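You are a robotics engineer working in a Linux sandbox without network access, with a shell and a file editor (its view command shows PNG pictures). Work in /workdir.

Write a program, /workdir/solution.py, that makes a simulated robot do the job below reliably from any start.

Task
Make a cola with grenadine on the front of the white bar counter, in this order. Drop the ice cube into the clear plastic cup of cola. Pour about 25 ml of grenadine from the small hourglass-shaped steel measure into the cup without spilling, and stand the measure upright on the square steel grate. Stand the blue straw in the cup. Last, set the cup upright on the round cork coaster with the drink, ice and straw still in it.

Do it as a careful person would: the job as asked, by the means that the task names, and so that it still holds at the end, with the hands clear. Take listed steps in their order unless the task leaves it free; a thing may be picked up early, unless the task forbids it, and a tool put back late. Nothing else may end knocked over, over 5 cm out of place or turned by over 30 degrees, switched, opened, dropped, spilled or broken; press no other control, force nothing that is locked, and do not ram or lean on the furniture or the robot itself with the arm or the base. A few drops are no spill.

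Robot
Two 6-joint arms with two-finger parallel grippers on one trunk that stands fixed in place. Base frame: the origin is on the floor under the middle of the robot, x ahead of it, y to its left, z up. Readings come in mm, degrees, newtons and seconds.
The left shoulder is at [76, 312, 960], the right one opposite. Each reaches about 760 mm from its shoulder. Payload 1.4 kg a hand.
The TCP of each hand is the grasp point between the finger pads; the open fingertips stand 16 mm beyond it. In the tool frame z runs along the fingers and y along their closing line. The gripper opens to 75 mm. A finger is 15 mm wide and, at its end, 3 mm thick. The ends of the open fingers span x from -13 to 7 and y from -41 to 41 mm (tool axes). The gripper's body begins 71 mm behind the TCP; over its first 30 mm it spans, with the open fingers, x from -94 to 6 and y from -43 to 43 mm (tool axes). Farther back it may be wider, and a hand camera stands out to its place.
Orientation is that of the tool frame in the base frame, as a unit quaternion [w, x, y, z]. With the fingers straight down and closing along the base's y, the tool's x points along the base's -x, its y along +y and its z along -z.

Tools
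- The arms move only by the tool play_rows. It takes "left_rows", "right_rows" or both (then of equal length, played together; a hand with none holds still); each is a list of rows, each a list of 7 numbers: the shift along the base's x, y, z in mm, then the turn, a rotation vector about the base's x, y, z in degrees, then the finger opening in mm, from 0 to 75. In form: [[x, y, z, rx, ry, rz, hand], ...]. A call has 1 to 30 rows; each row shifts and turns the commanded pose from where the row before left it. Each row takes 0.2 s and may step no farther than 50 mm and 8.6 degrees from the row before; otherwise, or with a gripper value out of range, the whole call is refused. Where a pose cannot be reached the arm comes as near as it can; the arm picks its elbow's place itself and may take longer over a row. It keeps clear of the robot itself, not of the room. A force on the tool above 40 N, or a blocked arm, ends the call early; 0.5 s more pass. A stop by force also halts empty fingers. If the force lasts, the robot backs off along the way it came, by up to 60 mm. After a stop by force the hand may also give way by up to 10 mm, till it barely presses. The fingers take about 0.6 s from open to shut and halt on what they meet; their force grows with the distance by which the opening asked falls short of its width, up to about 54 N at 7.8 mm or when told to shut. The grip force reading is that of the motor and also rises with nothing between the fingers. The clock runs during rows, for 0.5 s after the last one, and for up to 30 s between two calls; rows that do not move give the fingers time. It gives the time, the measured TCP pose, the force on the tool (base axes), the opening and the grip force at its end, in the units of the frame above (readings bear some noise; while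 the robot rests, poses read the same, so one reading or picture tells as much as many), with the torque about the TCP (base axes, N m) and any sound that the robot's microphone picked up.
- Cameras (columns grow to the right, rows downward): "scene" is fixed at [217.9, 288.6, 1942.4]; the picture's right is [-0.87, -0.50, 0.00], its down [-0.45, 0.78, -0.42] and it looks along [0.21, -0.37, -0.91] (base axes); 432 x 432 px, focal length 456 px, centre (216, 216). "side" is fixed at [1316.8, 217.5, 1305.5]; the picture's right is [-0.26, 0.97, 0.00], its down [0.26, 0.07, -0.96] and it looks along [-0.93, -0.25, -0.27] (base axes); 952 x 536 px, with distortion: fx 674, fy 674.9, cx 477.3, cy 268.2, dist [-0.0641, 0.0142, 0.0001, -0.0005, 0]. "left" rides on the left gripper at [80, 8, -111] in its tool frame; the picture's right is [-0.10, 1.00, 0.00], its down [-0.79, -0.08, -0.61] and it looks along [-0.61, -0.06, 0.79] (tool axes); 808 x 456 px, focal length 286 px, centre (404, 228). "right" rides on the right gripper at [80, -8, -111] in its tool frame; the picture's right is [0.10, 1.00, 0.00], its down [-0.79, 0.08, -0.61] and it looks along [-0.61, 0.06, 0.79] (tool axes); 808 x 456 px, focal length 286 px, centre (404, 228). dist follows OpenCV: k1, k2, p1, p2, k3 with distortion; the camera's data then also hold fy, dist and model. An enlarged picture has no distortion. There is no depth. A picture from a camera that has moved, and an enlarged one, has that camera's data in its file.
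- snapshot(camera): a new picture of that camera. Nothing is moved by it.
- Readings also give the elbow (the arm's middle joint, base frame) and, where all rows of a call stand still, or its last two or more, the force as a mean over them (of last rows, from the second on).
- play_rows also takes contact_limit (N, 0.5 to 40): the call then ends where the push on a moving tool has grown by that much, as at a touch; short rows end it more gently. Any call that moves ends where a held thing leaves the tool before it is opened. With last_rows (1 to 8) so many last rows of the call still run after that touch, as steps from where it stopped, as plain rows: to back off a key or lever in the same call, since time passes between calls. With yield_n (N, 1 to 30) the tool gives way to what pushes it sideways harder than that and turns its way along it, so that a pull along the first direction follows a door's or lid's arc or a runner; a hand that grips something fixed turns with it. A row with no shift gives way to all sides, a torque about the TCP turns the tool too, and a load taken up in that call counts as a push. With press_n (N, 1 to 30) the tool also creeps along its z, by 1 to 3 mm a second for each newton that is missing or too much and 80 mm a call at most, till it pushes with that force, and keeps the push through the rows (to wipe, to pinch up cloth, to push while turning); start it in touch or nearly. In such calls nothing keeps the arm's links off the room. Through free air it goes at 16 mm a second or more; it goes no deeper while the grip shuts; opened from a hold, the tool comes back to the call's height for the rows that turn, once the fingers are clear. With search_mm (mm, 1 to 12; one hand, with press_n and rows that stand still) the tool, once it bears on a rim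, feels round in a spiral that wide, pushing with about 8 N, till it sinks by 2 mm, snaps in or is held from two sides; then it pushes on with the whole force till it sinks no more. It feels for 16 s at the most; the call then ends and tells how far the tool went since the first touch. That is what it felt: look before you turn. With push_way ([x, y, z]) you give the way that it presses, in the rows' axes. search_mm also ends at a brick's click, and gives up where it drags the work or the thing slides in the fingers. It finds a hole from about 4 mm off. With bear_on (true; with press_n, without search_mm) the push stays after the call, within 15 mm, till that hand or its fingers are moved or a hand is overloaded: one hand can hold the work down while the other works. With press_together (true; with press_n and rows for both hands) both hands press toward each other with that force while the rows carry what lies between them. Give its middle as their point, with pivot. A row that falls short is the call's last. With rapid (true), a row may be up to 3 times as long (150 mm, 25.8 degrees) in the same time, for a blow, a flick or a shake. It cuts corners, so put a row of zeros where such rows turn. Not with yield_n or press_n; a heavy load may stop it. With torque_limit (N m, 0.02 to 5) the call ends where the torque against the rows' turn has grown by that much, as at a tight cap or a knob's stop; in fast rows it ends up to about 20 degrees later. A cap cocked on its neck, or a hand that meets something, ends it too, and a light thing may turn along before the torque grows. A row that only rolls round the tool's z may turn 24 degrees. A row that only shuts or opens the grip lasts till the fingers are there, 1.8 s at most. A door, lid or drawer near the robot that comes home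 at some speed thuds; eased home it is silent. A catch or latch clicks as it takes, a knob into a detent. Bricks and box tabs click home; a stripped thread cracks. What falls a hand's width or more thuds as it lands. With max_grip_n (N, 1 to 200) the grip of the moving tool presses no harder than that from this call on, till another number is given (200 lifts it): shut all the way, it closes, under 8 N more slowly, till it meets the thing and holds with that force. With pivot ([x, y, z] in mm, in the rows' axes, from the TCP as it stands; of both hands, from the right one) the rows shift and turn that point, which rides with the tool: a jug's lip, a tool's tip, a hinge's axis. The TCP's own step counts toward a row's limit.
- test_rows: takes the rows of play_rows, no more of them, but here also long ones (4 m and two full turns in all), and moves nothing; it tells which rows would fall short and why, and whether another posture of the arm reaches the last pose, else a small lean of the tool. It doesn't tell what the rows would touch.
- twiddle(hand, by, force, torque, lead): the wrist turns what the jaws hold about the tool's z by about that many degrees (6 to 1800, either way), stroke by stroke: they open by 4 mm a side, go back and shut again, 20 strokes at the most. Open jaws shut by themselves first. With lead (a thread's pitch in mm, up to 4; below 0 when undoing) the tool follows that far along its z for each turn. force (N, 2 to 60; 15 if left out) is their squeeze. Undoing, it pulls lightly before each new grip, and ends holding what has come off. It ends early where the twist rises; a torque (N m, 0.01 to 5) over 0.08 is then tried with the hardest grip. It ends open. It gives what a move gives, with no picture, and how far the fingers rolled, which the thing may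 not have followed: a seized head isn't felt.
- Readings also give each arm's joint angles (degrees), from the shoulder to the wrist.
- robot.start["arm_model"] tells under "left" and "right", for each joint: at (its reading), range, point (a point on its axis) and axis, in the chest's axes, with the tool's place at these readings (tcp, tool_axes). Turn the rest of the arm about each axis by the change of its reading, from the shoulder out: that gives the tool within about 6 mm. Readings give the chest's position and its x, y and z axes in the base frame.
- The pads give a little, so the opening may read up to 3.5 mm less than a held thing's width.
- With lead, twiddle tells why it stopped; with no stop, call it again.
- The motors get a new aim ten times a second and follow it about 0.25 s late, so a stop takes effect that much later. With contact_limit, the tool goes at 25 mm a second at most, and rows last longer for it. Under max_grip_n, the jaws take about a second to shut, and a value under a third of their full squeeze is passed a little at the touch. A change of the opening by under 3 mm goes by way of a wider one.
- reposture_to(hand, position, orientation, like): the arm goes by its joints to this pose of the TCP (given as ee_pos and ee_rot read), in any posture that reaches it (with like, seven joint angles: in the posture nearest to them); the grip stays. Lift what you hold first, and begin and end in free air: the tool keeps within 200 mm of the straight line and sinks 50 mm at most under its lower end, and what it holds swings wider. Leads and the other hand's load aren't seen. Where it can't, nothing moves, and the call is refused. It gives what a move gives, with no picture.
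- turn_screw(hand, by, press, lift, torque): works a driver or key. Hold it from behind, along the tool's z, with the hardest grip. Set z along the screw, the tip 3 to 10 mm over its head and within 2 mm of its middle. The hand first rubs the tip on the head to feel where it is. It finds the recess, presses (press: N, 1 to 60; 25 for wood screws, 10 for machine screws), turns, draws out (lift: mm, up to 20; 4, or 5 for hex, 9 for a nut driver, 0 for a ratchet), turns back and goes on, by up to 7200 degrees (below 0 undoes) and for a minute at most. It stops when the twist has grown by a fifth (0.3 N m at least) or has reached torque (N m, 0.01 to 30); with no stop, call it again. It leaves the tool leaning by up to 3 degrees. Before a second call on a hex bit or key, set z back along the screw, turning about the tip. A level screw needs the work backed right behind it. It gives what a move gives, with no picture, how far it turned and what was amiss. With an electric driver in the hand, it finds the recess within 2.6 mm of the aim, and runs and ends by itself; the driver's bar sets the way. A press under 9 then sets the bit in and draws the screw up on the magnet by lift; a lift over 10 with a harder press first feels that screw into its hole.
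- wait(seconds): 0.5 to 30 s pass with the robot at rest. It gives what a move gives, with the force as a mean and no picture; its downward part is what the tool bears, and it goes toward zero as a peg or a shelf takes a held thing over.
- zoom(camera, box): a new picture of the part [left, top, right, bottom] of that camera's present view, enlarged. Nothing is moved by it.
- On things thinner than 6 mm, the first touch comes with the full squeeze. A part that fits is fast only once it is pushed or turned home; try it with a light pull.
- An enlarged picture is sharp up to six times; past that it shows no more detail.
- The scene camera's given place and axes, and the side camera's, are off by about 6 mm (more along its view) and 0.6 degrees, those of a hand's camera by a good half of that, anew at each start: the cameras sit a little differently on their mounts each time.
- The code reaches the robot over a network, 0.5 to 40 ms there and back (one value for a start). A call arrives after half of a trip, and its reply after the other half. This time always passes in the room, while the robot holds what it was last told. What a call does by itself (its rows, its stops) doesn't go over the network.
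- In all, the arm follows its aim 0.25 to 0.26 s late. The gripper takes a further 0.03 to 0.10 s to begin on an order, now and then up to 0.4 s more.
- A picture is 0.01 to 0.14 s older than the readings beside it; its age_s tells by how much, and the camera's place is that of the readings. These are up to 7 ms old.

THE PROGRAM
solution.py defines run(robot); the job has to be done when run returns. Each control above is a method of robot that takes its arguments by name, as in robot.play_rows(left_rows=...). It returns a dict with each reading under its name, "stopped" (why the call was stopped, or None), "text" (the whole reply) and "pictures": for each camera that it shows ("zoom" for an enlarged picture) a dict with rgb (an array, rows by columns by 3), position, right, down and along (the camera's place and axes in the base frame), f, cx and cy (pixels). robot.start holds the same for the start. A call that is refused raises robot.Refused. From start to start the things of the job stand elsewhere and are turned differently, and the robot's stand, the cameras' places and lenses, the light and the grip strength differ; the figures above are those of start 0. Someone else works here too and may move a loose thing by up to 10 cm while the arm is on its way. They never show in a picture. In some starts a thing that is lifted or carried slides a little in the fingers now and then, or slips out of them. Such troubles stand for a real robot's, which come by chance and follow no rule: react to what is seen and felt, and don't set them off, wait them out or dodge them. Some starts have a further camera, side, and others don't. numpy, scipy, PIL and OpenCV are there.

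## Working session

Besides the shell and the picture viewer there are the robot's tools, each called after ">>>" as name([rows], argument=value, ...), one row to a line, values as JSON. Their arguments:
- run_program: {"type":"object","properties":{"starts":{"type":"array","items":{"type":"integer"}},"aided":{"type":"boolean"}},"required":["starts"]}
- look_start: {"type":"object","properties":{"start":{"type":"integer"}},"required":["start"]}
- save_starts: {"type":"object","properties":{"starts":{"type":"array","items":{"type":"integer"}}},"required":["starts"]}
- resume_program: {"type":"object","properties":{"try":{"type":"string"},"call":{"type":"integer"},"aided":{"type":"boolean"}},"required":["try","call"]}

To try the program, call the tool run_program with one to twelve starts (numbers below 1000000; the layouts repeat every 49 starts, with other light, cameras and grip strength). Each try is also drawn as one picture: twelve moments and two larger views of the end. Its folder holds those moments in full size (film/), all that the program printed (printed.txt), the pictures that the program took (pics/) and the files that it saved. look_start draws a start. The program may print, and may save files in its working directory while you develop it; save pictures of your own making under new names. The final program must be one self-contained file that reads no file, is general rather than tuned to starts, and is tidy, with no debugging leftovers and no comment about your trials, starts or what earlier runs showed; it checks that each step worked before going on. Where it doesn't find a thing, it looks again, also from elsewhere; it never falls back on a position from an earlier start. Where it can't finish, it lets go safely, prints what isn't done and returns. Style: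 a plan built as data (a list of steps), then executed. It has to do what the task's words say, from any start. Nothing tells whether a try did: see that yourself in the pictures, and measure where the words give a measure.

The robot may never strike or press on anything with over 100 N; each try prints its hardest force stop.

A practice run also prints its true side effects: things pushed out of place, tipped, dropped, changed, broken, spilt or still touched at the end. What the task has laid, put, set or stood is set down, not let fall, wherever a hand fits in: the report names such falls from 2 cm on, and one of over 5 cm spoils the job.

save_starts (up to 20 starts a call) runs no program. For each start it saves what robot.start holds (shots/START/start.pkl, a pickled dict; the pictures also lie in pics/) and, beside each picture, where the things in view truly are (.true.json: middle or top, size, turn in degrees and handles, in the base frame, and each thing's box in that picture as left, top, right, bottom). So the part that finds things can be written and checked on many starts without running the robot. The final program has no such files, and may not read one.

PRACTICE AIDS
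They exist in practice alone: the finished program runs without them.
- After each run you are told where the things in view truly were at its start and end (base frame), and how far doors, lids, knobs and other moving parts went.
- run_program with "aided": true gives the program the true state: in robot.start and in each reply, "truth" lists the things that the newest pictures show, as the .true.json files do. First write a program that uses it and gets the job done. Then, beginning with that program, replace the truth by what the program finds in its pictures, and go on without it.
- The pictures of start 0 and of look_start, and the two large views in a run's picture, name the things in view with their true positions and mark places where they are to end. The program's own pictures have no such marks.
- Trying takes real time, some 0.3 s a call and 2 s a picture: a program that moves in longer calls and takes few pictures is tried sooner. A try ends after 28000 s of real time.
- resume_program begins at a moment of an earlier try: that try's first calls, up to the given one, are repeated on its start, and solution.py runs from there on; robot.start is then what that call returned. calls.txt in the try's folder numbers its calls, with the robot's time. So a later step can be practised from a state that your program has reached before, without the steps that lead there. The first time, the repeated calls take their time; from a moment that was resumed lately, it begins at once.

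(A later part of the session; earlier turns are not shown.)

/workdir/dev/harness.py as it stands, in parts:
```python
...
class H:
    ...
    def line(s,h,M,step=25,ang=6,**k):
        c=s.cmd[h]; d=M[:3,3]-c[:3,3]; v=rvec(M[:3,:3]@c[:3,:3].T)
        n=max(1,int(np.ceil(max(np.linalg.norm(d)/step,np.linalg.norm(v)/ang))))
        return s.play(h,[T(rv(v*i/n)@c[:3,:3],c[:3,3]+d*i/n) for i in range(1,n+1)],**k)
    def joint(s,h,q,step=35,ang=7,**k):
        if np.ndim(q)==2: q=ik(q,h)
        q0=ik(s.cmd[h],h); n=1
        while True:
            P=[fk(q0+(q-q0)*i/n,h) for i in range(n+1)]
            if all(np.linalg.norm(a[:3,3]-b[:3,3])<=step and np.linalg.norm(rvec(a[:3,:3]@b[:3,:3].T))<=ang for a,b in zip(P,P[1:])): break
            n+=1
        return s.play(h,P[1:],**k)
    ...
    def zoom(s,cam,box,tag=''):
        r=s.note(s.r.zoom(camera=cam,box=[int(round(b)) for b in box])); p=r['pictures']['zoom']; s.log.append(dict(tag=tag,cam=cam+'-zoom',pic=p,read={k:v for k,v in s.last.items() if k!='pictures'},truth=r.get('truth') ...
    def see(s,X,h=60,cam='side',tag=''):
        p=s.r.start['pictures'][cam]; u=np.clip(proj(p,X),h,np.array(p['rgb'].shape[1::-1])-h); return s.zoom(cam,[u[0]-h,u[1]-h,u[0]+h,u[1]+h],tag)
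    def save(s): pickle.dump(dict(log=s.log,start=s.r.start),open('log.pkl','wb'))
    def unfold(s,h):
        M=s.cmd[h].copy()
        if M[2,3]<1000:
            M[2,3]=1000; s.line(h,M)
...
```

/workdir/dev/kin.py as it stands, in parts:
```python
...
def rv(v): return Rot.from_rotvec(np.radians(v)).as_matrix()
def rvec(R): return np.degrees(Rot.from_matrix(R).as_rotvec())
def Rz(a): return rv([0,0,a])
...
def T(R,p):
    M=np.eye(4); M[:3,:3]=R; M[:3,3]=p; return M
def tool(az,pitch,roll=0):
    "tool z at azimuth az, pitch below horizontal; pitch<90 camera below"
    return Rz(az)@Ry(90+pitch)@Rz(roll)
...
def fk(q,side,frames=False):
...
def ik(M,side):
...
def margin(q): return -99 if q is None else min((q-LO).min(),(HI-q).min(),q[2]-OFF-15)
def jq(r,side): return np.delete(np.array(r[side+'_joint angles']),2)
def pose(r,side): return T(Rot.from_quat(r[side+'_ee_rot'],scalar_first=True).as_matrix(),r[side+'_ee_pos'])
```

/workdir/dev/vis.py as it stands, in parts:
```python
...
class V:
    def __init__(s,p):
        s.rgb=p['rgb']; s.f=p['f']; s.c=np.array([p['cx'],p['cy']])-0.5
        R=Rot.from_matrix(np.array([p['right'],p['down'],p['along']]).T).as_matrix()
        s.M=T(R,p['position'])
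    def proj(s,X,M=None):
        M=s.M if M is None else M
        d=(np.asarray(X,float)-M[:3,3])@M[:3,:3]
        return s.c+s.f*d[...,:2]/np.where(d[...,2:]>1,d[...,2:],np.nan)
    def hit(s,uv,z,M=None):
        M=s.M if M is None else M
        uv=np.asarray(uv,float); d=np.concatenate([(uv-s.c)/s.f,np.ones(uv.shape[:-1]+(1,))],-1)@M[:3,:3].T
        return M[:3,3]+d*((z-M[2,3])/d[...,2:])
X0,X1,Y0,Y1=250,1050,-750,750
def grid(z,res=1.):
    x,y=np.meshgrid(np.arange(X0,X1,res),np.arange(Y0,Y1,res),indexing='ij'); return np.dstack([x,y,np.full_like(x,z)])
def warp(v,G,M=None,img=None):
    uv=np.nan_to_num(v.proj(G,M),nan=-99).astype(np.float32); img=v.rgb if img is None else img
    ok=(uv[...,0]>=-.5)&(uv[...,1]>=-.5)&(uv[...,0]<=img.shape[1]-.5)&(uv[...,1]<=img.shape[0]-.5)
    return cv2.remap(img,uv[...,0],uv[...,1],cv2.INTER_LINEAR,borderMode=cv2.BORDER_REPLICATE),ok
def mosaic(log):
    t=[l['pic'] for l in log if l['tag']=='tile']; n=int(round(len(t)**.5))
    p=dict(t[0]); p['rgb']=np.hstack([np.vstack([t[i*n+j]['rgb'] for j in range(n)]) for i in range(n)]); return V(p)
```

View /workdir/dev/a.png

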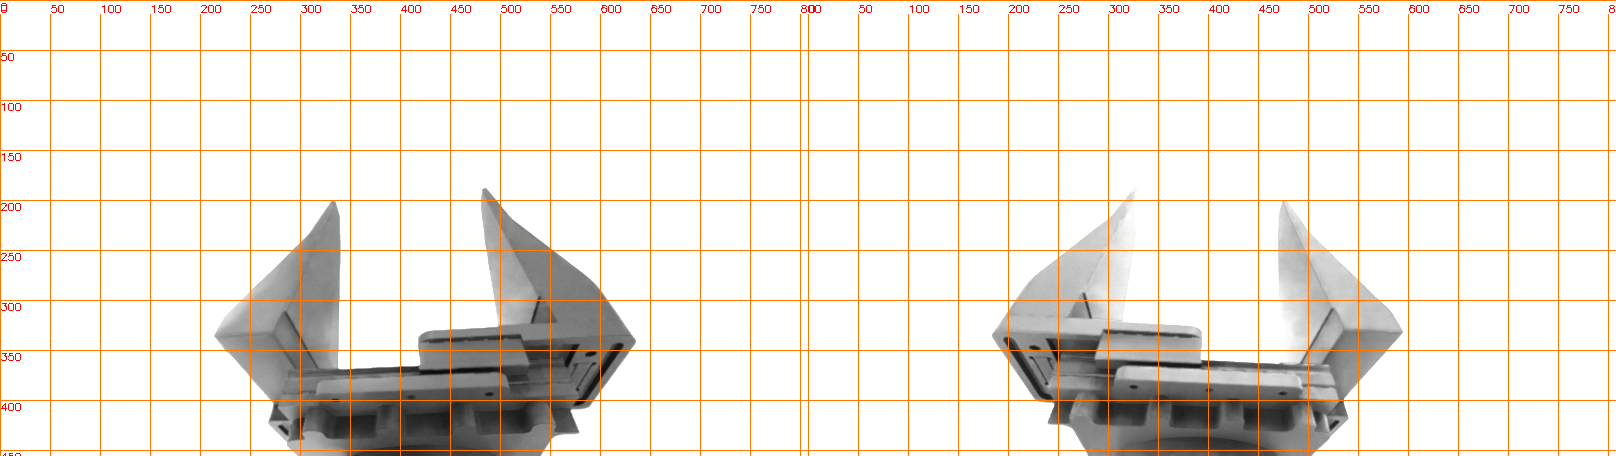

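```bash
cd /workdir/dev; cat > align.py <<'E'
from vis import *
import json
from scipy.optimize import least_squares, minimize
def band(g,ok,s,k=3):
    w=ok.astype(np.float32); B=lambda a,s: cv2.GaussianBlur(a,(0,0),s)
    d=B(g*w,s)/(B(w,s)+1e-4)-B(g*w,k*s)/(B(w,k*s)+1e-4)
    d=d*w
    return (d/np.sqrt(B(d*d,2*k*s)*2+ (0.012)**2)).astype(np.float32)
def gray(rgb): return np.log(rgb.astype(np.float32)@np.float32([.45,.4,.15])+4)
GP=np.array([[333,185],[352,195],[352,355],[405,355],[405,315],[480,312],[470,175],[492,172],[615,280],[665,340],[590,456],[250,456],[185,335]])
def gmask(h):
    m=np.ones((456,808),np.uint8); P=GP.copy()
    if h=='right': P[:,0]=807-P[:,0]
    cv2.fillPoly(m,[P],0); return m>0
def hull(v,c,r0,r1,h,M=None):
    a=np.linspace(0,6.28,20); P=np.vstack([np.c_[c[0]+r*np.cos(a),c[1]+r*np.sin(a),0*a+z] for r,z in((r0,900),(r1,900+h))])
    return v.proj(P,M)
def pert(M,x):
    x=np.atleast_2d(x); R=Rot.from_rotvec(np.radians(x[:,:3])).as_matrix()@M[:3,:3]
    return R,M[:3,3]+x[:,3:]
def samp(I,v,X,R,t):
    d=np.einsum('hnk,hkj->hnj',X[None]-t[:,None],R).astype(np.float32)
    uv=np.float32(v.c)+np.float32(v.f)*d[...,:2]/np.maximum(d[...,2:],1)
    return cv2.remap(I,uv[...,0],uv[...,1],cv2.INTER_CUBIC if len(t)<20 else cv2.INTER_LINEAR)
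class Map:
    def __init__(s,m,things,region):
        s.m=m; s.things=things; s.G=grid(900.)
        A,ok=warp(m,s.G); s.A=A; H=np.full(ok.shape,900.,np.float32); G=s.G
        def at(n): return G[...,:2]-things[n]['centre'][:2]
        H[np.linalg.norm(at('coaster'),axis=2)<56]=905.5
        q=at('drip tray grate')@Rz(things['drip tray grate']['yaw'])[:2,:2]; gr=np.abs(q).max(2)<85
        H[(np.abs(at('paper straw'))<[82,12]).all(2)]=903.5
        ok&=~gr
        ok&=np.linalg.norm(at('ice cube'),axis=2)>32
        for n,r0,r1,h in (('clear plastic cup',40,52,82),('spirit measure',32,32,88)):
            P=m.hit(hull(m,things[n]['centre'],r0,r1,h),900.)[:,:2]-[X0,Y0]; k=np.ones(ok.shape,np.uint8)
            cv2.fillConvexPoly(k,cv2.convexHull(P[:,::-1].astype(np.int32)),0); ok&=k>0
        ok&=region(G); s.ok=ok; s.H=H
        G2=G.copy(); G2[...,2]=H; s.A=warp(m,G2)[0]; s.g=gray(s.A)
    def render(s,v,M,h,pad):
        u,w=np.meshgrid(np.arange(808),np.arange(456)); uv=np.dstack([u,w])
        X=v.hit(uv,900.,M); f=lambda X:((X[...,1]-Y0).astype(np.float32),(X[...,0]-X0).astype(np.float32))
        z=cv2.remap(s.H,*f(X),cv2.INTER_NEAREST,borderValue=900); X=v.hit(uv,z[...,None],M)
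        d=X-M[:3,3]; ok=(d@M[:3,2]>0)&(-d[...,2]>.25*np.linalg.norm(d,axis=2))&(cv2.remap(s.ok.astype(np.uint8),*f(X),cv2.INTER_NEAREST)>0)
        g=cv2.remap(cv2.GaussianBlur(s.g,(0,0),.5),*f(X),cv2.INTER_LINEAR)
        k=gmask(h).astype(np.uint8)
        for n,r0,r1,hh in (('clear plastic cup',34,46,82),('spirit measure',26,26,88),('ice cube',22,22,26)):
            P=hull(v,s.things[n]['centre'],r0,r1,hh,M)
            if np.isfinite(P).all() and np.abs(P).max()<5000: cv2.fillConvexPoly(k,cv2.convexHull(P.astype(np.int32)),0)
        return g,ok&(k>0),X,(k>0)
    def align(s,v,h,M0,sig=np.array([3,3,3,8,8,8.]),rng=np.random.default_rng(0)):
        gi=gray(v.rgb); M=M0.copy(); C=np.diag(sig**2); tot=np.zeros(6)
        for sc,n,it in ((5,3000,4),(2.5,800,5),(1.2,300,6),(1.0,0,0)):
            g,ok,X,k=s.render(v,M,h,0); t=band(g,ok,sc); I=band(gi,gmask(h) if sc>2 else k,sc)
            idx=np.flatnonzero((np.abs(t)>.45)&(cv2.erode(ok.astype(np.uint8),np.ones((3,3)))>0))
            if len(idx)<50: return None
            idx=rng.choice(idx,min(len(idx),700 if n else 6000),replace=False); P=X.reshape(-1,3)[idx]; tv=t.ravel()[idx]
            mu=np.zeros(6)
            if n:
                for i in range(it):
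                    x=rng.multivariate_normal(mu,C,n); sco=samp(I,v,P,*pert(M,x))@tv/(tv@tv)-.004*(((x+tot)/sig)**2).sum(1)
                    b=x[np.argsort(-sco)[:max(15,n//50)]]; mu=b.mean(0); C=np.cov(b.T)*1.3+np.diag(sig**2)*(.012*sc)**2
            else:
                r=least_squares(lambda x: np.r_[samp(I,v,P,*pert(M,x))[0]-tv,(x+tot)/sig*1.],np.zeros(6),loss='soft_l1',f_scale=.3,diff_step=None,x_scale=sig,jac=lambda x: np.array([np.r_[(samp(I,v,P,*pert(M,x+e))[0]-samp(I,v,P,*pert(M,x-e))[0])/(2*e.sum()),e/e.sum()/sig] for e in np.diag(sig*.02)]).T)
                mu=r.x; sco=samp(I,v,P,*pert(M,mu))[0]@tv/(tv@tv); Hs=r.jac.T@r.jac
            R,tt=pert(M,mu); M=T(R[0],tt[0]); tot+=mu
        return M,float(sco),Hs,len(idx)
def region_of(things):
    sx=things['paper straw']['centre'][0]
    return lambda G:(G[...,0]>sx-80)&(G[...,0]<sx+310)
if __name__=='__main__':
    import sys
    d=pickle.load(open(sys.argv[1]+'/log.pkl','rb')); log=d['log']
    things={t['name']:t for t in d['start']['truth']}
    mp=Map(mosaic(log),things,region_of(things)); res=[]; ims=[]
    for l in [l for l in log if l['tag']=='cal']:
        v=V(l['pic']); h=l['cam']; r=mp.align(v,h,v.M)
        if r is None: continue
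        M,sco,Hs,n=r; q=jq(l['read'],h); sd=np.sqrt(np.diag(np.linalg.inv(Hs)))
        print(h[0],np.round(q),f'{sco:.2f}',n,np.round(rvec(M[:3,:3]@v.M[:3,:3].T),1),np.round(M[:3,3]-v.M[:3,3],1),np.round([sd[:3].max(),sd[3:].max()],2))
        res.append(dict(h=h,q=q,M0=v.M,M=M,sco=sco,H=Hs,tcp=pose(l['read'],h),cmd=l['cmd'][h]))
        g,ok,X,k=mp.render(v,M,h,0); im=v.rgb.copy(); im[band(g,ok,1.)<-.5]=(0,255,0); ims.append(cv2.resize(im,None,fx=.45,fy=.45,interpolation=cv2.INTER_AREA))
    pickle.dump(res,open(sys.argv[1]+'/al.pkl','wb'))
    ims=ims[::3][:15]; ims+=[ims[0]*0]*(15-len(ims))
    cv2.imwrite('a.png',np.vstack([np.hstack(ims[i:i+5]) for i in (0,5,10)])[...,::-1])
E
time python3 align.py ../runs/007_start7
```

```text
l [ 14.   8.  77.  73. 101.  42.] 0.87 6000 [ 0.7  4.  -1.5] [-7.7  7.   3.7] [0.06 0.3 ]
l [ 54.  -4. 112.  15. 107. -98.] 0.46 6000 [ 1.9  1.4 -0.4] [  3.1  11.7 -21.8] [0.1  0.55]
l [ 3. 23. 61. 76. 93. 96.] 0.91 6000 [ 0.3  4.  -1.5] [-4.   1.8 -2.9] [0.07 0.37]
l [ 20.   6.  82.  63.  90. -76.] 0.86 6000 [ 1.6  4.3 -1.3] [ 0.8 10.1 -1.3] [0.06 0.37]
l [ 28.  12.  74.  66.  94. -25.] 0.82 4529 [ 2.8  4.3 -0.6] [-2.6  3.7  6.2] [0.06 0.46]
l [ 53.  13.  72.  66. 122. -43.] 0.79 4651 [ 2.9  2.8 -1.9] [ 4.9 15.5 -4.5] [0.08 0.6 ]
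l [ 27.  22.  58.  81. 106.  60.] 0.84 6000 [ 1.9  4.  -1.5] [-7.2  6.4  1.8] [0.06 0.31]
l [ 23.  31.  48.  78.  92. -67.] 0.85 5673 [ 2.3  5.1 -1.4] [3.5 5.6 3.2] [0.07 0.38]
l [ 20.  32.  52.  69. 110. -78.] 0.93 6000 [ 1.4  4.9 -1.6] [ 4.6  7.9 -1.1] [0.08 0.36]
l [  3.  30.  42.  76.  72. -87.] 0.86 6000 [ 0.3  3.8 -1.4] [-1.8  8.4 -8.7] [0.07 0.37]
l [ 2. 16. 88. 48. 43. 52.] 0.74 6000 [-0.2  2.5 -1.1] [-0.8  9.1  0.2] [0.06 0.29]
l [ 16.  41.  35.  62. 103. 112.] 0.85 6000 [ 0.5  4.4 -1.3] [-0.1 -1.7 11.3] [0.08 0.39]
l [-10.  13.  71.  80.  81.   8.] 0.72 6000 [-1.4  4.  -2. ] [-5.4  7.   8.7] [0.07 0.37]
l [ 35.  19.  60.  82. 103. -35.] 0.86 5205 [ 2.4  4.3 -1.2] [0.6 8.8 6. ] [0.06 0.46]
l [ 23.  20.  70.  61. 103. 102.] 0.87 4702 [ 1.9  4.3 -1.6] [-3.6  2.5 -4.5] [0.09 0.49]
l [ 38.  29.  57.  59. 124. -77.] 0.88 6000 [ 3.5  4.7 -1. ] [8.7 5.3 0.4] [0.05 0.29]
l [ 32.  28.  56.  57.  82. -85.] 0.83 4661 [ 2.8  2.6 -1.4] [-0.9  7.  -7.8] [0.12 0.55]
l [ 5. 11. 78. 74. 65. 36.] 0.74 6000 [-0.   2.6 -1.5] [-6.3  6.9  2.9] [0.05 0.3 ]
l [  9.   4.  88.  54. 107. -49.] 0.81 6000 [ 0.7  4.5 -1.3] [-3.1  8.5 -0.8] [0.06 0.28]
l [   0.   18.   87.   24.   77. -106.] 0.86 6000 [ 1.3  4.3 -1.2] [ 4.1  7.4 -7.3] [0.07 0.29]
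l [ 27.   3.  86.  57.  98. -63.] 0.83 5782 [ 3.7  5.5 -0.3] [ 2.1 -1.6 11.4] [0.07 0.36]
l [  40.   37.   46.   70.   97. -106.] 0.89 6000 [ 3.   3.4 -1.3] [ 6.2  8.7 -7.9] [0.05 0.23]
r [-2.  8. 77. 69. 54. 27.] 0.82 6000 [0.4 1.9 0.6] [-7.7 -2.4  2.8] [0.05 0.35]
r [ 21.   7.  87.  58. 116. -77.] 0.64 4654 [0.3 2.1 0.1] [-7.1 -5.9 -5.2] [0.1  0.58]
r [24. -6. 97. 55. 94. 88.] 0.82 6000 [-1.5  2.7  1. ] [-7.6  0.1 -2.6] [0.05 0.33]
r [ 46.  21.  79.  39. 126. -74.] 0.90 6000 [-2.6  2.3  1.4] [ 1.8 -1.8 -2.5] [0.06 0.28]
r [  7.  15.  82.  50. 106. -82.] 0.65 4977 [1.6 8.4 1.6] [19.7 -7.9 27.5] [0.06 0.4 ]
r [ 38.  21.  66.  71. 116. -28.] 0.87 6000 [-1.9  2.4  1.1] [-3.6 -3.6  2.2] [0.05 0.3 ]
r [  33.   38.   49.   55.   87. -114.] 0.90 6000 [-1.9  2.4  1.4] [ 1.4  1.3 -7.4] [0.06 0.27]
r [  32.   34.   45.   73.   89. -108.] 0.92 6000 [-1.6  2.3  1.4] [ 0.   1.5 -6.2] [0.09 0.4 ]
r [ 17.   4.  98.  53. 137. -56.] 0.85 3059 [-0.4  2.9  1.2] [ 1.  -0.3 -2. ] [0.08 0.66]
r [ 13.  49.  36.  66. 139. -59.] 0.92 4210 [0.1 2.9 1.4] [-0.1 -1.9 -0.3] [0.08 0.4 ]
r [ 13.   4.  84.  58.  94. -86.] 0.22 4655 [-0.9  5.6 -2.6] [-2.9 15.8 13.4] [0.11 0.64]
r [ 10.  18.  68.  79. 111.  -6.] 0.78 6000 [0.3 2.5 1.2] [-6.6 -0.9  3.4] [0.06 0.35]
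r [  2.  18.  67.  57.  97. -72.] 0.63 4883 [0.4 3.  1.3] [ 0.3 -1.3 -2.2] [0.06 0.36]
r [ 33.  29.  52.  72.  97. -52.] 0.90 6000 [-1.4  2.5  1.2] [-1.5 -4.2 -0.5] [0.06 0.24]
r [-9.  2. 87. 65. 79. 42.] 0.82 6000 [0.9 2.4 1. ] [-6.5  2.   1.9] [0.05 0.35]
r [ 26.   9.  89.  42.  83. 101.] 0.86 5128 [-1.5  2.5  1.2] [-4.9 -2.  -4.9] [0.08 0.42]
r [ 32.  21.  74.  39.  95. -91.] 0.90 6000 [-1.8  2.5  1.3] [ 1.8 -2.3 -6.2] [0.07 0.34]
r [ 9. 12. 66. 80. 89. 66.] 0.87 6000 [-0.3  2.8  1.1] [-6.7  1.8  2.7] [0.06 0.33]
r [-10.   5.  96.  60.  34.  37.] 0.41 6000 [3.3 1.5 0.3] [ -7.6 -12.   -2.6] [0.09 0.61]
r [-12.  12.  71.  74.  68. -96.] 0.25 4210 [ 0.5  4.5 -2.6] [-13.5  -0.8  11.3] [0.11 0.82]
r [  8.  18.  60.  83.  92. 112.] 0.89 6000 [0.2 2.5 0.9] [-4.9  1.  -1.2] [0.09 0.43]
r [ 19.  21.  62.  78. 113. 110.] 0.83 6000 [-1.6  3.4  0.4] [-3.9  7.3 -4.2] [0.08 0.32]
real	0m54.627s
user	1m28.752s
sys	0m2.266s
```

View /workdir/dev/a.png

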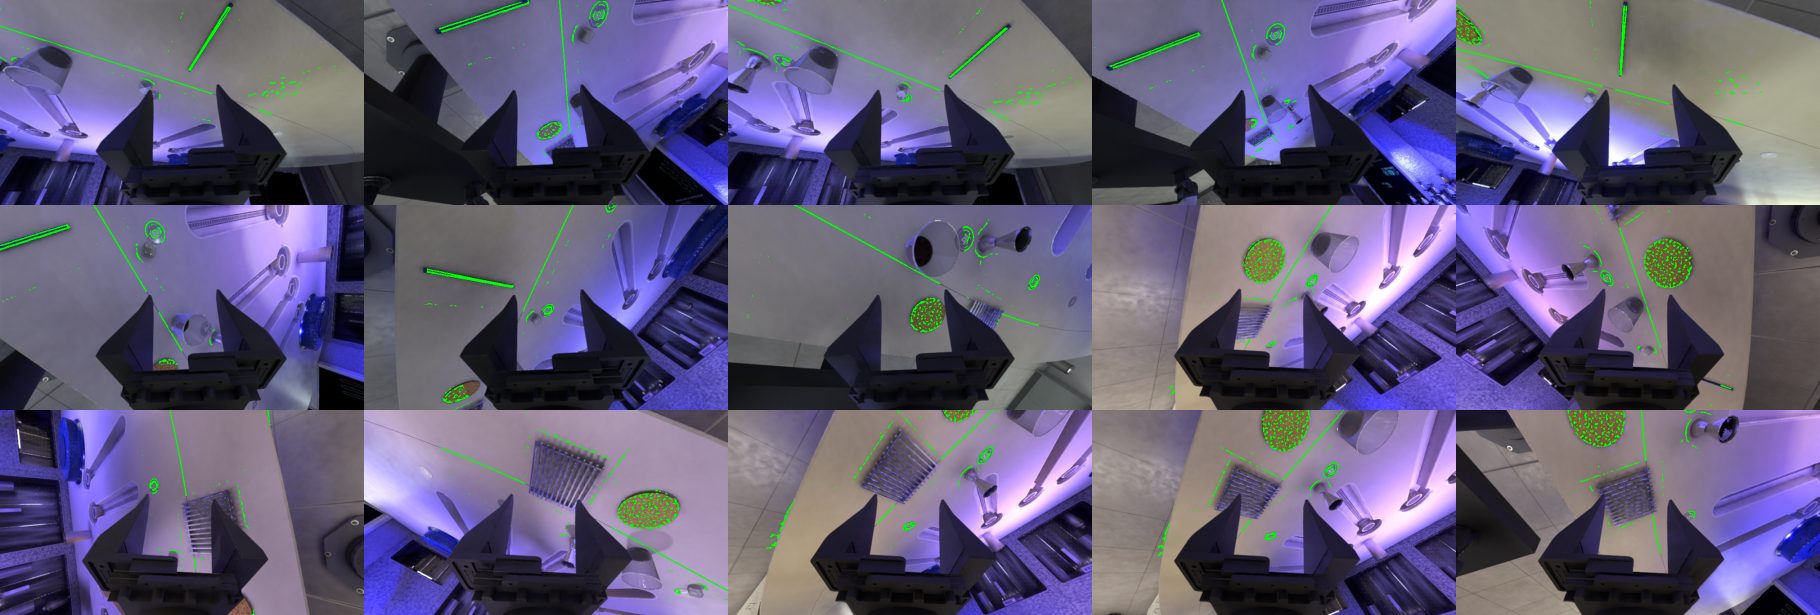

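```bash
cd /workdir/dev; python3 align.py ../runs/007_start8 > /dev/null; cat > fit.py <<'E'
from vis import *
from scipy.optimize import least_squares
import sys
def E(x): return T(rv(x[:3]),x[3:])
MASS=[(1,[0,0,130],1.3),(2,[-40,0,130],1.0),(3,[0,0,40],.45),(4,[0,0,20],.4),(5,[0,0,80],.7)]
AX=[2,1,1,1,0,2]
def torque(q,h):
    F=fk(q,h,True); tau=np.zeros(6); s=1 if h=='right' else -1
    for j in range(6):
        ax=F[j][:3,AX[j]]*(s if j in(0,4,5) else 1)
        for k,c,m in MASS:
            if k>=j: tau[j]+=ax@np.cross(F[k][:3,:3]@c+F[k][:3,3]-F[j][:3,3],[0,0,-9.81*m])/1000
    return tau
for run in sys.argv[1:]:
  res=[r for r in pickle.load(open(run+'/al.pkl','rb')) if r['sco']>.72]
  for r in res:
    r['q']=ik(r['tcp'],r['h']); r['C']=np.linalg.inv(r['tcp'])@r['M0']; r['tau']=torque(r['q'],r['h']); r['d']=ik(r['cmd'],r['h'])-r['q']
    r['W']=np.linalg.cholesky(np.linalg.inv(np.linalg.inv(r['H'])*4+np.diag([.05]*3+[.3]*3)**2)).T
  for model in ('off','off+grav','off+grav+bl'):
    def resid(x,raw=False):
        out=[]; S=T(np.eye(3),[500,0,900])@E(x[:6])@T(np.eye(3),[-500,0,-900]); sc=1+x[6]/100
        for r in res:
            o=7+(24 if r['h']=='left' else 0); p=x[o:o+24]
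            q=r['q']+p[:6]+(p[12:18]*r['tau'] if 'grav' in model else 0)+(p[18:]*np.tanh(r['d']/.1) if 'bl' in model else 0)
            M=S@fk(q,r['h'])@r['C']@E(p[6:12]); M[:3,3]=(M[:3,3]-[500,0,900])*sc+[500,0,900]
            e=np.r_[rvec(M[:3,:3]@r['M'][:3,:3].T),M[:3,3]-r['M'][:3,3]]; out.append(e if raw else r['W']@e)
        if raw: return np.array(out)
        pr=np.r_[[.6]*3,[12]*3,1,np.tile(np.r_[[3]*6,[.4]*3,[4]*3,[1]*6,[.5]*6],2)]
        return np.r_[np.ravel(out),x/pr]
    r=least_squares(resid,np.zeros(55),loss='soft_l1'); x=r.x; e=resid(x,True)
    np.set_printoptions(precision=2,suppress=True,linewidth=200)
    print(run,model,len(res),'cost',round(r.cost),'rms',e.std(0),'mad',np.median(np.abs(e),0)*1.48); print('  scene',x[:7])
    for o in (7,31): print('  off',x[o:o+6],'cam',x[o+6:o+12],'\n     grav',x[o+12:o+18],'bl',x[o+18:o+24])
E
python3 fit.py ../runs/007_start7 ../runs/007_start8
```

```text
../runs/007_start7 off 36 cost 378 rms [0.49 0.43 0.3  1.62 2.97 4.62] mad [0.32 0.41 0.16 1.2  1.77 1.42]
  scene [-0.16 -0.49 -0.09  7.41 -0.58 -1.95  0.57]
  off [ 0.17  0.27  0.47  2.58 -0.96 -0.7 ] cam [-0.33 -0.05 -0.07  0.91  1.19 -5.2 ] 
     grav [ 0.  0.  0. -0. -0. -0.] bl [ 0.  0.  0. -0.  0. -0.]
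  off [-0.49  0.94 -0.91  4.68 -0.61 -1.65] cam [-0.05 -0.25 -0.07 -1.68  1.24 -4.54] 
     grav [0. 0. 0. 0. 0. 0.] bl [0. 0. 0. 0. 0. 0.]
../runs/007_start7 off+grav 36 cost 348 rms [0.48 0.41 0.3  1.5  3.02 4.57] mad [0.24 0.33 0.19 1.46 1.56 1.26]
  scene [-0.06 -0.65 -0.06  7.63  0.5  -0.21  0.6 ]
  off [ 0.09 -0.18  0.58  2.29 -0.94 -0.76] cam [-0.29 -0.09 -0.12  0.97  0.58 -3.97] 
     grav [ 0.    0.04 -0.    0.58  0.34  0.  ] bl [-0.  0. -0.  0.  0.  0.]
  off [-0.47  1.13 -0.47  4.17 -0.78 -1.62] cam [-0.02 -0.16 -0.02 -1.43  0.16 -3.21] 
     grav [-0.   -0.01 -0.1   0.93  0.88  0.  ] bl [0. 0. 0. 0. 0. 0.]
../runs/007_start7 off+grav+bl 36 cost 315 rms [0.48 0.42 0.28 1.47 3.02 4.59] mad [0.25 0.33 0.08 1.51 1.33 1.36]
  scene [-0.11 -0.77 -0.05  6.35  0.43  2.03  0.73]
  off [ 0.04  0.2   0.36  2.05 -0.99 -0.76] cam [-0.32 -0.07 -0.09  0.8   0.28 -3.64] 
     grav [-0.    0.04  0.05  0.49  0.54 -0.  ] bl [-0.09 -0.04  0.02  0.03  0.01 -0.03]
  off [-0.52  1.53 -0.75  4.1  -0.77 -1.64] cam [-0.01 -0.16 -0.03 -1.58 -0.05 -2.49] 
     grav [ 0.   -0.01 -0.07  0.82  0.9  -0.  ] bl [-0.12 -0.03 -0.04 -0.03 -0.03 -0.02]
../runs/007_start8 off 36 cost 325 rms [0.48 0.57 0.22 2.43 3.08 3.35] mad [0.22 0.24 0.15 0.84 1.47 1.52]
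  scene [-0.15 -0.3   1.16  2.    2.64 -2.23  0.56]
  off [-0.59  0.34  0.06  2.89  1.14 -0.29] cam [-0.37  0.21  0.07  2.64  2.13  2.99] 
     grav [-0. -0.  0.  0. -0.  0.] bl [-0. -0.  0.  0. -0. -0.]
  off [ 0.7   0.16 -0.26  0.02 -1.29  2.76] cam [-0.1   0.09  0.03  0.29  1.6   2.55] 
     grav [0. 0. 0. 0. 0. 0.] bl [0. 0. 0. 0. 0. 0.]
../runs/007_start8 off+grav 36 cost 302 rms [0.46 0.54 0.23 2.24 3.1  3.35] mad [0.1  0.22 0.13 0.86 1.35 1.51]
  scene [-0.04 -0.41  1.17  2.79  3.17 -0.52  0.58]
  off [-0.61 -0.36 -0.04  2.78  1.16 -0.33] cam [-0.28  0.18  0.05  2.71  1.81  4.03] 
     grav [0.   0.06 0.07 0.2  0.65 0.  ] bl [ 0.  0.  0.  0. -0. -0.]
  off [ 0.68 -0.46  0.72 -0.38 -1.41  2.79] cam [-0.06  0.08  0.03  0.4   1.04  3.59] 
     grav [-0.    0.05 -0.08  0.29  0.54  0.  ] bl [0. 0. 0. 0. 0. 0.]
../runs/007_start8 off+grav+bl 36 cost 257 rms [0.46 0.54 0.2  2.24 3.18 3.39] mad [0.13 0.25 0.12 0.65 0.74 1.39]
  scene [-0.07 -0.46  1.12  2.16  2.93  0.32  0.66]
  off [-0.61 -0.    0.12  2.54  1.1  -0.35] cam [-0.26  0.15  0.03  2.81  1.78  3.77] 
     grav [-0.    0.05  0.02  0.36  0.63  0.  ] bl [-0.15 -0.07 -0.05 -0.03 -0.04 -0.04]
  off [ 0.63 -0.35  0.4  -0.35 -1.38  2.81] cam [-0.06  0.09  0.02  0.36  0.47  4.46] 
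     grav [-0.    0.05 -0.05  0.36  0.54 -0.  ] bl [-0.11 -0.01  0.   -0.03  0.01 -0.06]
```

```bash
cd /workdir/dev; cat > t5.py <<'E'
from vis import *
d=pickle.load(open('../runs/006_start0/log.pkl','rb')); log=d['log']
def view(l,plane,off,rng):
    v=V(l['pic']); M=pose(l['read'],'left')
    a,b=np.meshgrid(np.arange(*rng[0],.3),np.arange(*rng[1],.3))
    P={'y':np.dstack([a,0*a+off,b]),'x':np.dstack([0*a+off,a,b])}[plane]
    im=warp(v,P@M[:3,:3].T+M[:3,3])[0]; im=(255*(im/255.)**.55).astype(np.uint8).copy()
    for x in range(rng[0][0],rng[0][1],20):
        u=int((x-rng[0][0])/.3); cv2.line(im,(u,0),(u,2000),(255,255,0) if x==0 else (90,140,90),1); cv2.putText(im,str(x),(u+2,12),0,.4,(255,255,0))
    for z in range(rng[1][0],rng[1][1],20):
        u=int((z-rng[1][0])/.3); cv2.line(im,(0,u),(2000,u),(255,255,0) if z==0 else (90,140,90),1); cv2.putText(im,str(z),(2,u+12),0,.4,(255,255,0))
    return im
z=[l for l in log if l['cam'].endswith('zoom')]
M=pose(z[0]['read'],'left'); print(M[:3,:3].T@(z[0]['pic']['position']-M[:3,3]))
M=pose(z[4]['read'],'left'); print(M[:3,:3].T@(z[4]['pic']['position']-M[:3,3]))
M=pose(z[3]['read'],'left'); print(M[:3,:3].T@(z[3]['pic']['position']-M[:3,3]))
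cv2.imwrite('a.png',np.hstack([view(z[0],'y',40,((-140,120),(-260,40))),view(z[3],'x',0,((-120,120),(-260,40)))])[...,::-1])
E
python3 t5.py
```

```text
[-174.36446007  934.11726376 -317.98475218]
[ -62.02733868 -737.88256982 -490.8821268 ]
[-784.01442533 -103.06113368  342.19315247]
```

View /workdir/dev/a.png

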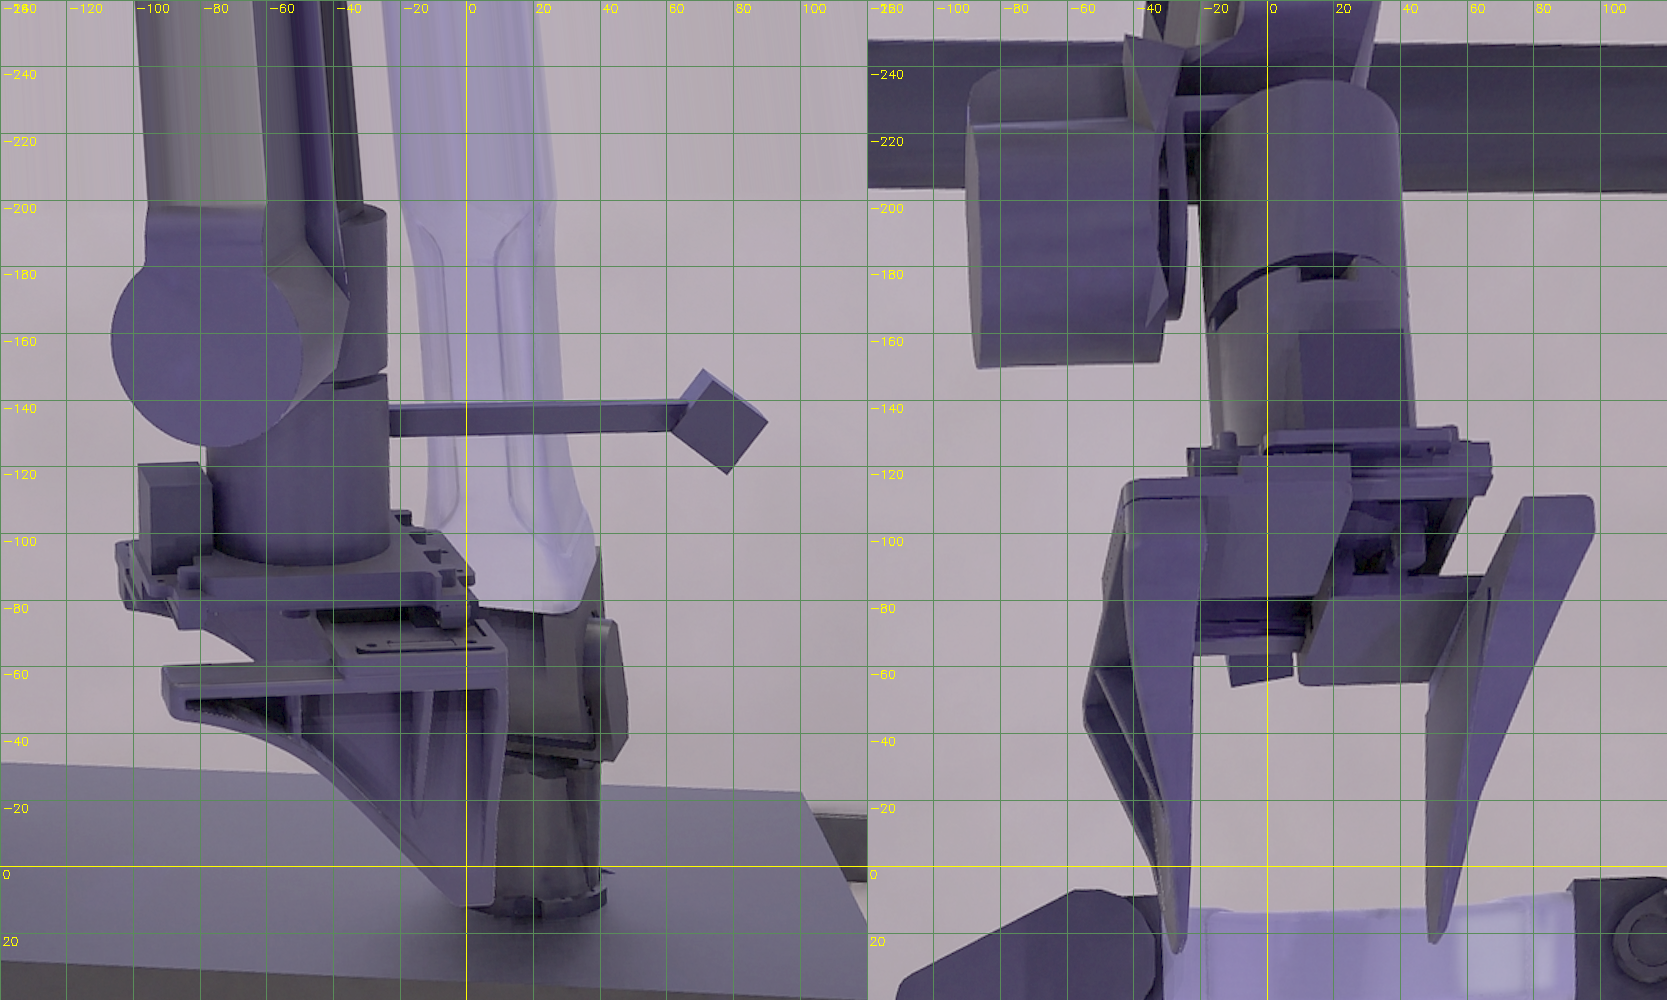

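```bash
cd /workdir; python3 - <<'E'
import pickle
n=0
for s in range(60):
    d=pickle.load(open(f'shots/{s}/start.pkl','rb'))
    for c in ('scene','left','right'):
        p=d['pictures'][c]
        if 'dist' in p or (c!='scene' and p['f']!=286.4): print(s,c,p.keys(),p['f'])
E
cat > dev/e3.py <<'E'
def run(robot):
    s=H(robot); rng=np.random.default_rng(int(abs(robot.start['pictures']['scene']['position'][0])*10))
    park=np.array([-60,-10,100,45,90,0.])
    for h in ('left','right'):
        s.unfold(h); s.joint(h,park)
    for i in range(3):
        for j in range(3): s.zoom('scene',[144*i,144*j,144*i+144,144*j+144],'tile')
    sx=s.truth['paper straw']['centre'][0]
    if CAL:
      for n in ['clear plastic cup','spirit measure']:
        s.see(s.truth[n]['centre'],45,'side',n)
      for h in ('left','right'):
        sg=1 if h=='left' else -1
        k=0
        while k<10:
            p=np.array([rng.uniform(380,760),sg*rng.uniform(-150,400),rng.uniform(1040,1130)])
            az=np.degrees(np.arctan2(p[1]-300*sg,p[0]-60))+rng.uniform(-50,50)
            M=T(tool(az,rng.uniform(15,90),rng.uniform(-130,130)),p); q=ik(M,h)
            if margin(q)<4: continue
            if k%3==2 and np.hypot(p[0]-60,p[1]-300*sg)<600: continue
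            view=M[:3,:3]@[-.61,0,.79]
            if view[2]>-.4: continue
            c=M[:3,:3]@[80,0,-111]+p; hit=c+view*(900-c[2])/view[2]
            if not(sx+30<hit[0]<sx+330 and abs(hit[1])<400): continue
            q0=ik(s.cmd[h],h); ok=True
            for t in np.linspace(0,1,15):
                F=fk(q0+(q-q0)*t,h)
                P=np.array([[0,40,16],[0,-40,16],[100,0,-125],[-94,70,-71],[-94,-70,-71]])@F[:3,:3].T+F[:3,3]
                if P[:,2].min()<1015: ok=False
            if not ok: continue
            s.joint(h,q); s.zoom(h,[0,0,808,456],'cal'); s.log[-1]['from']=q0
            if k==0: s.zoom(h,[290,150,520,280],'tips')
            k+=1
        s.joint(h,park)
    s.save()
E
(cat dev/kin.py dev/harness.py; echo CAL=True; cat dev/e3.py) > solution.py
```

```text
(no output)
```

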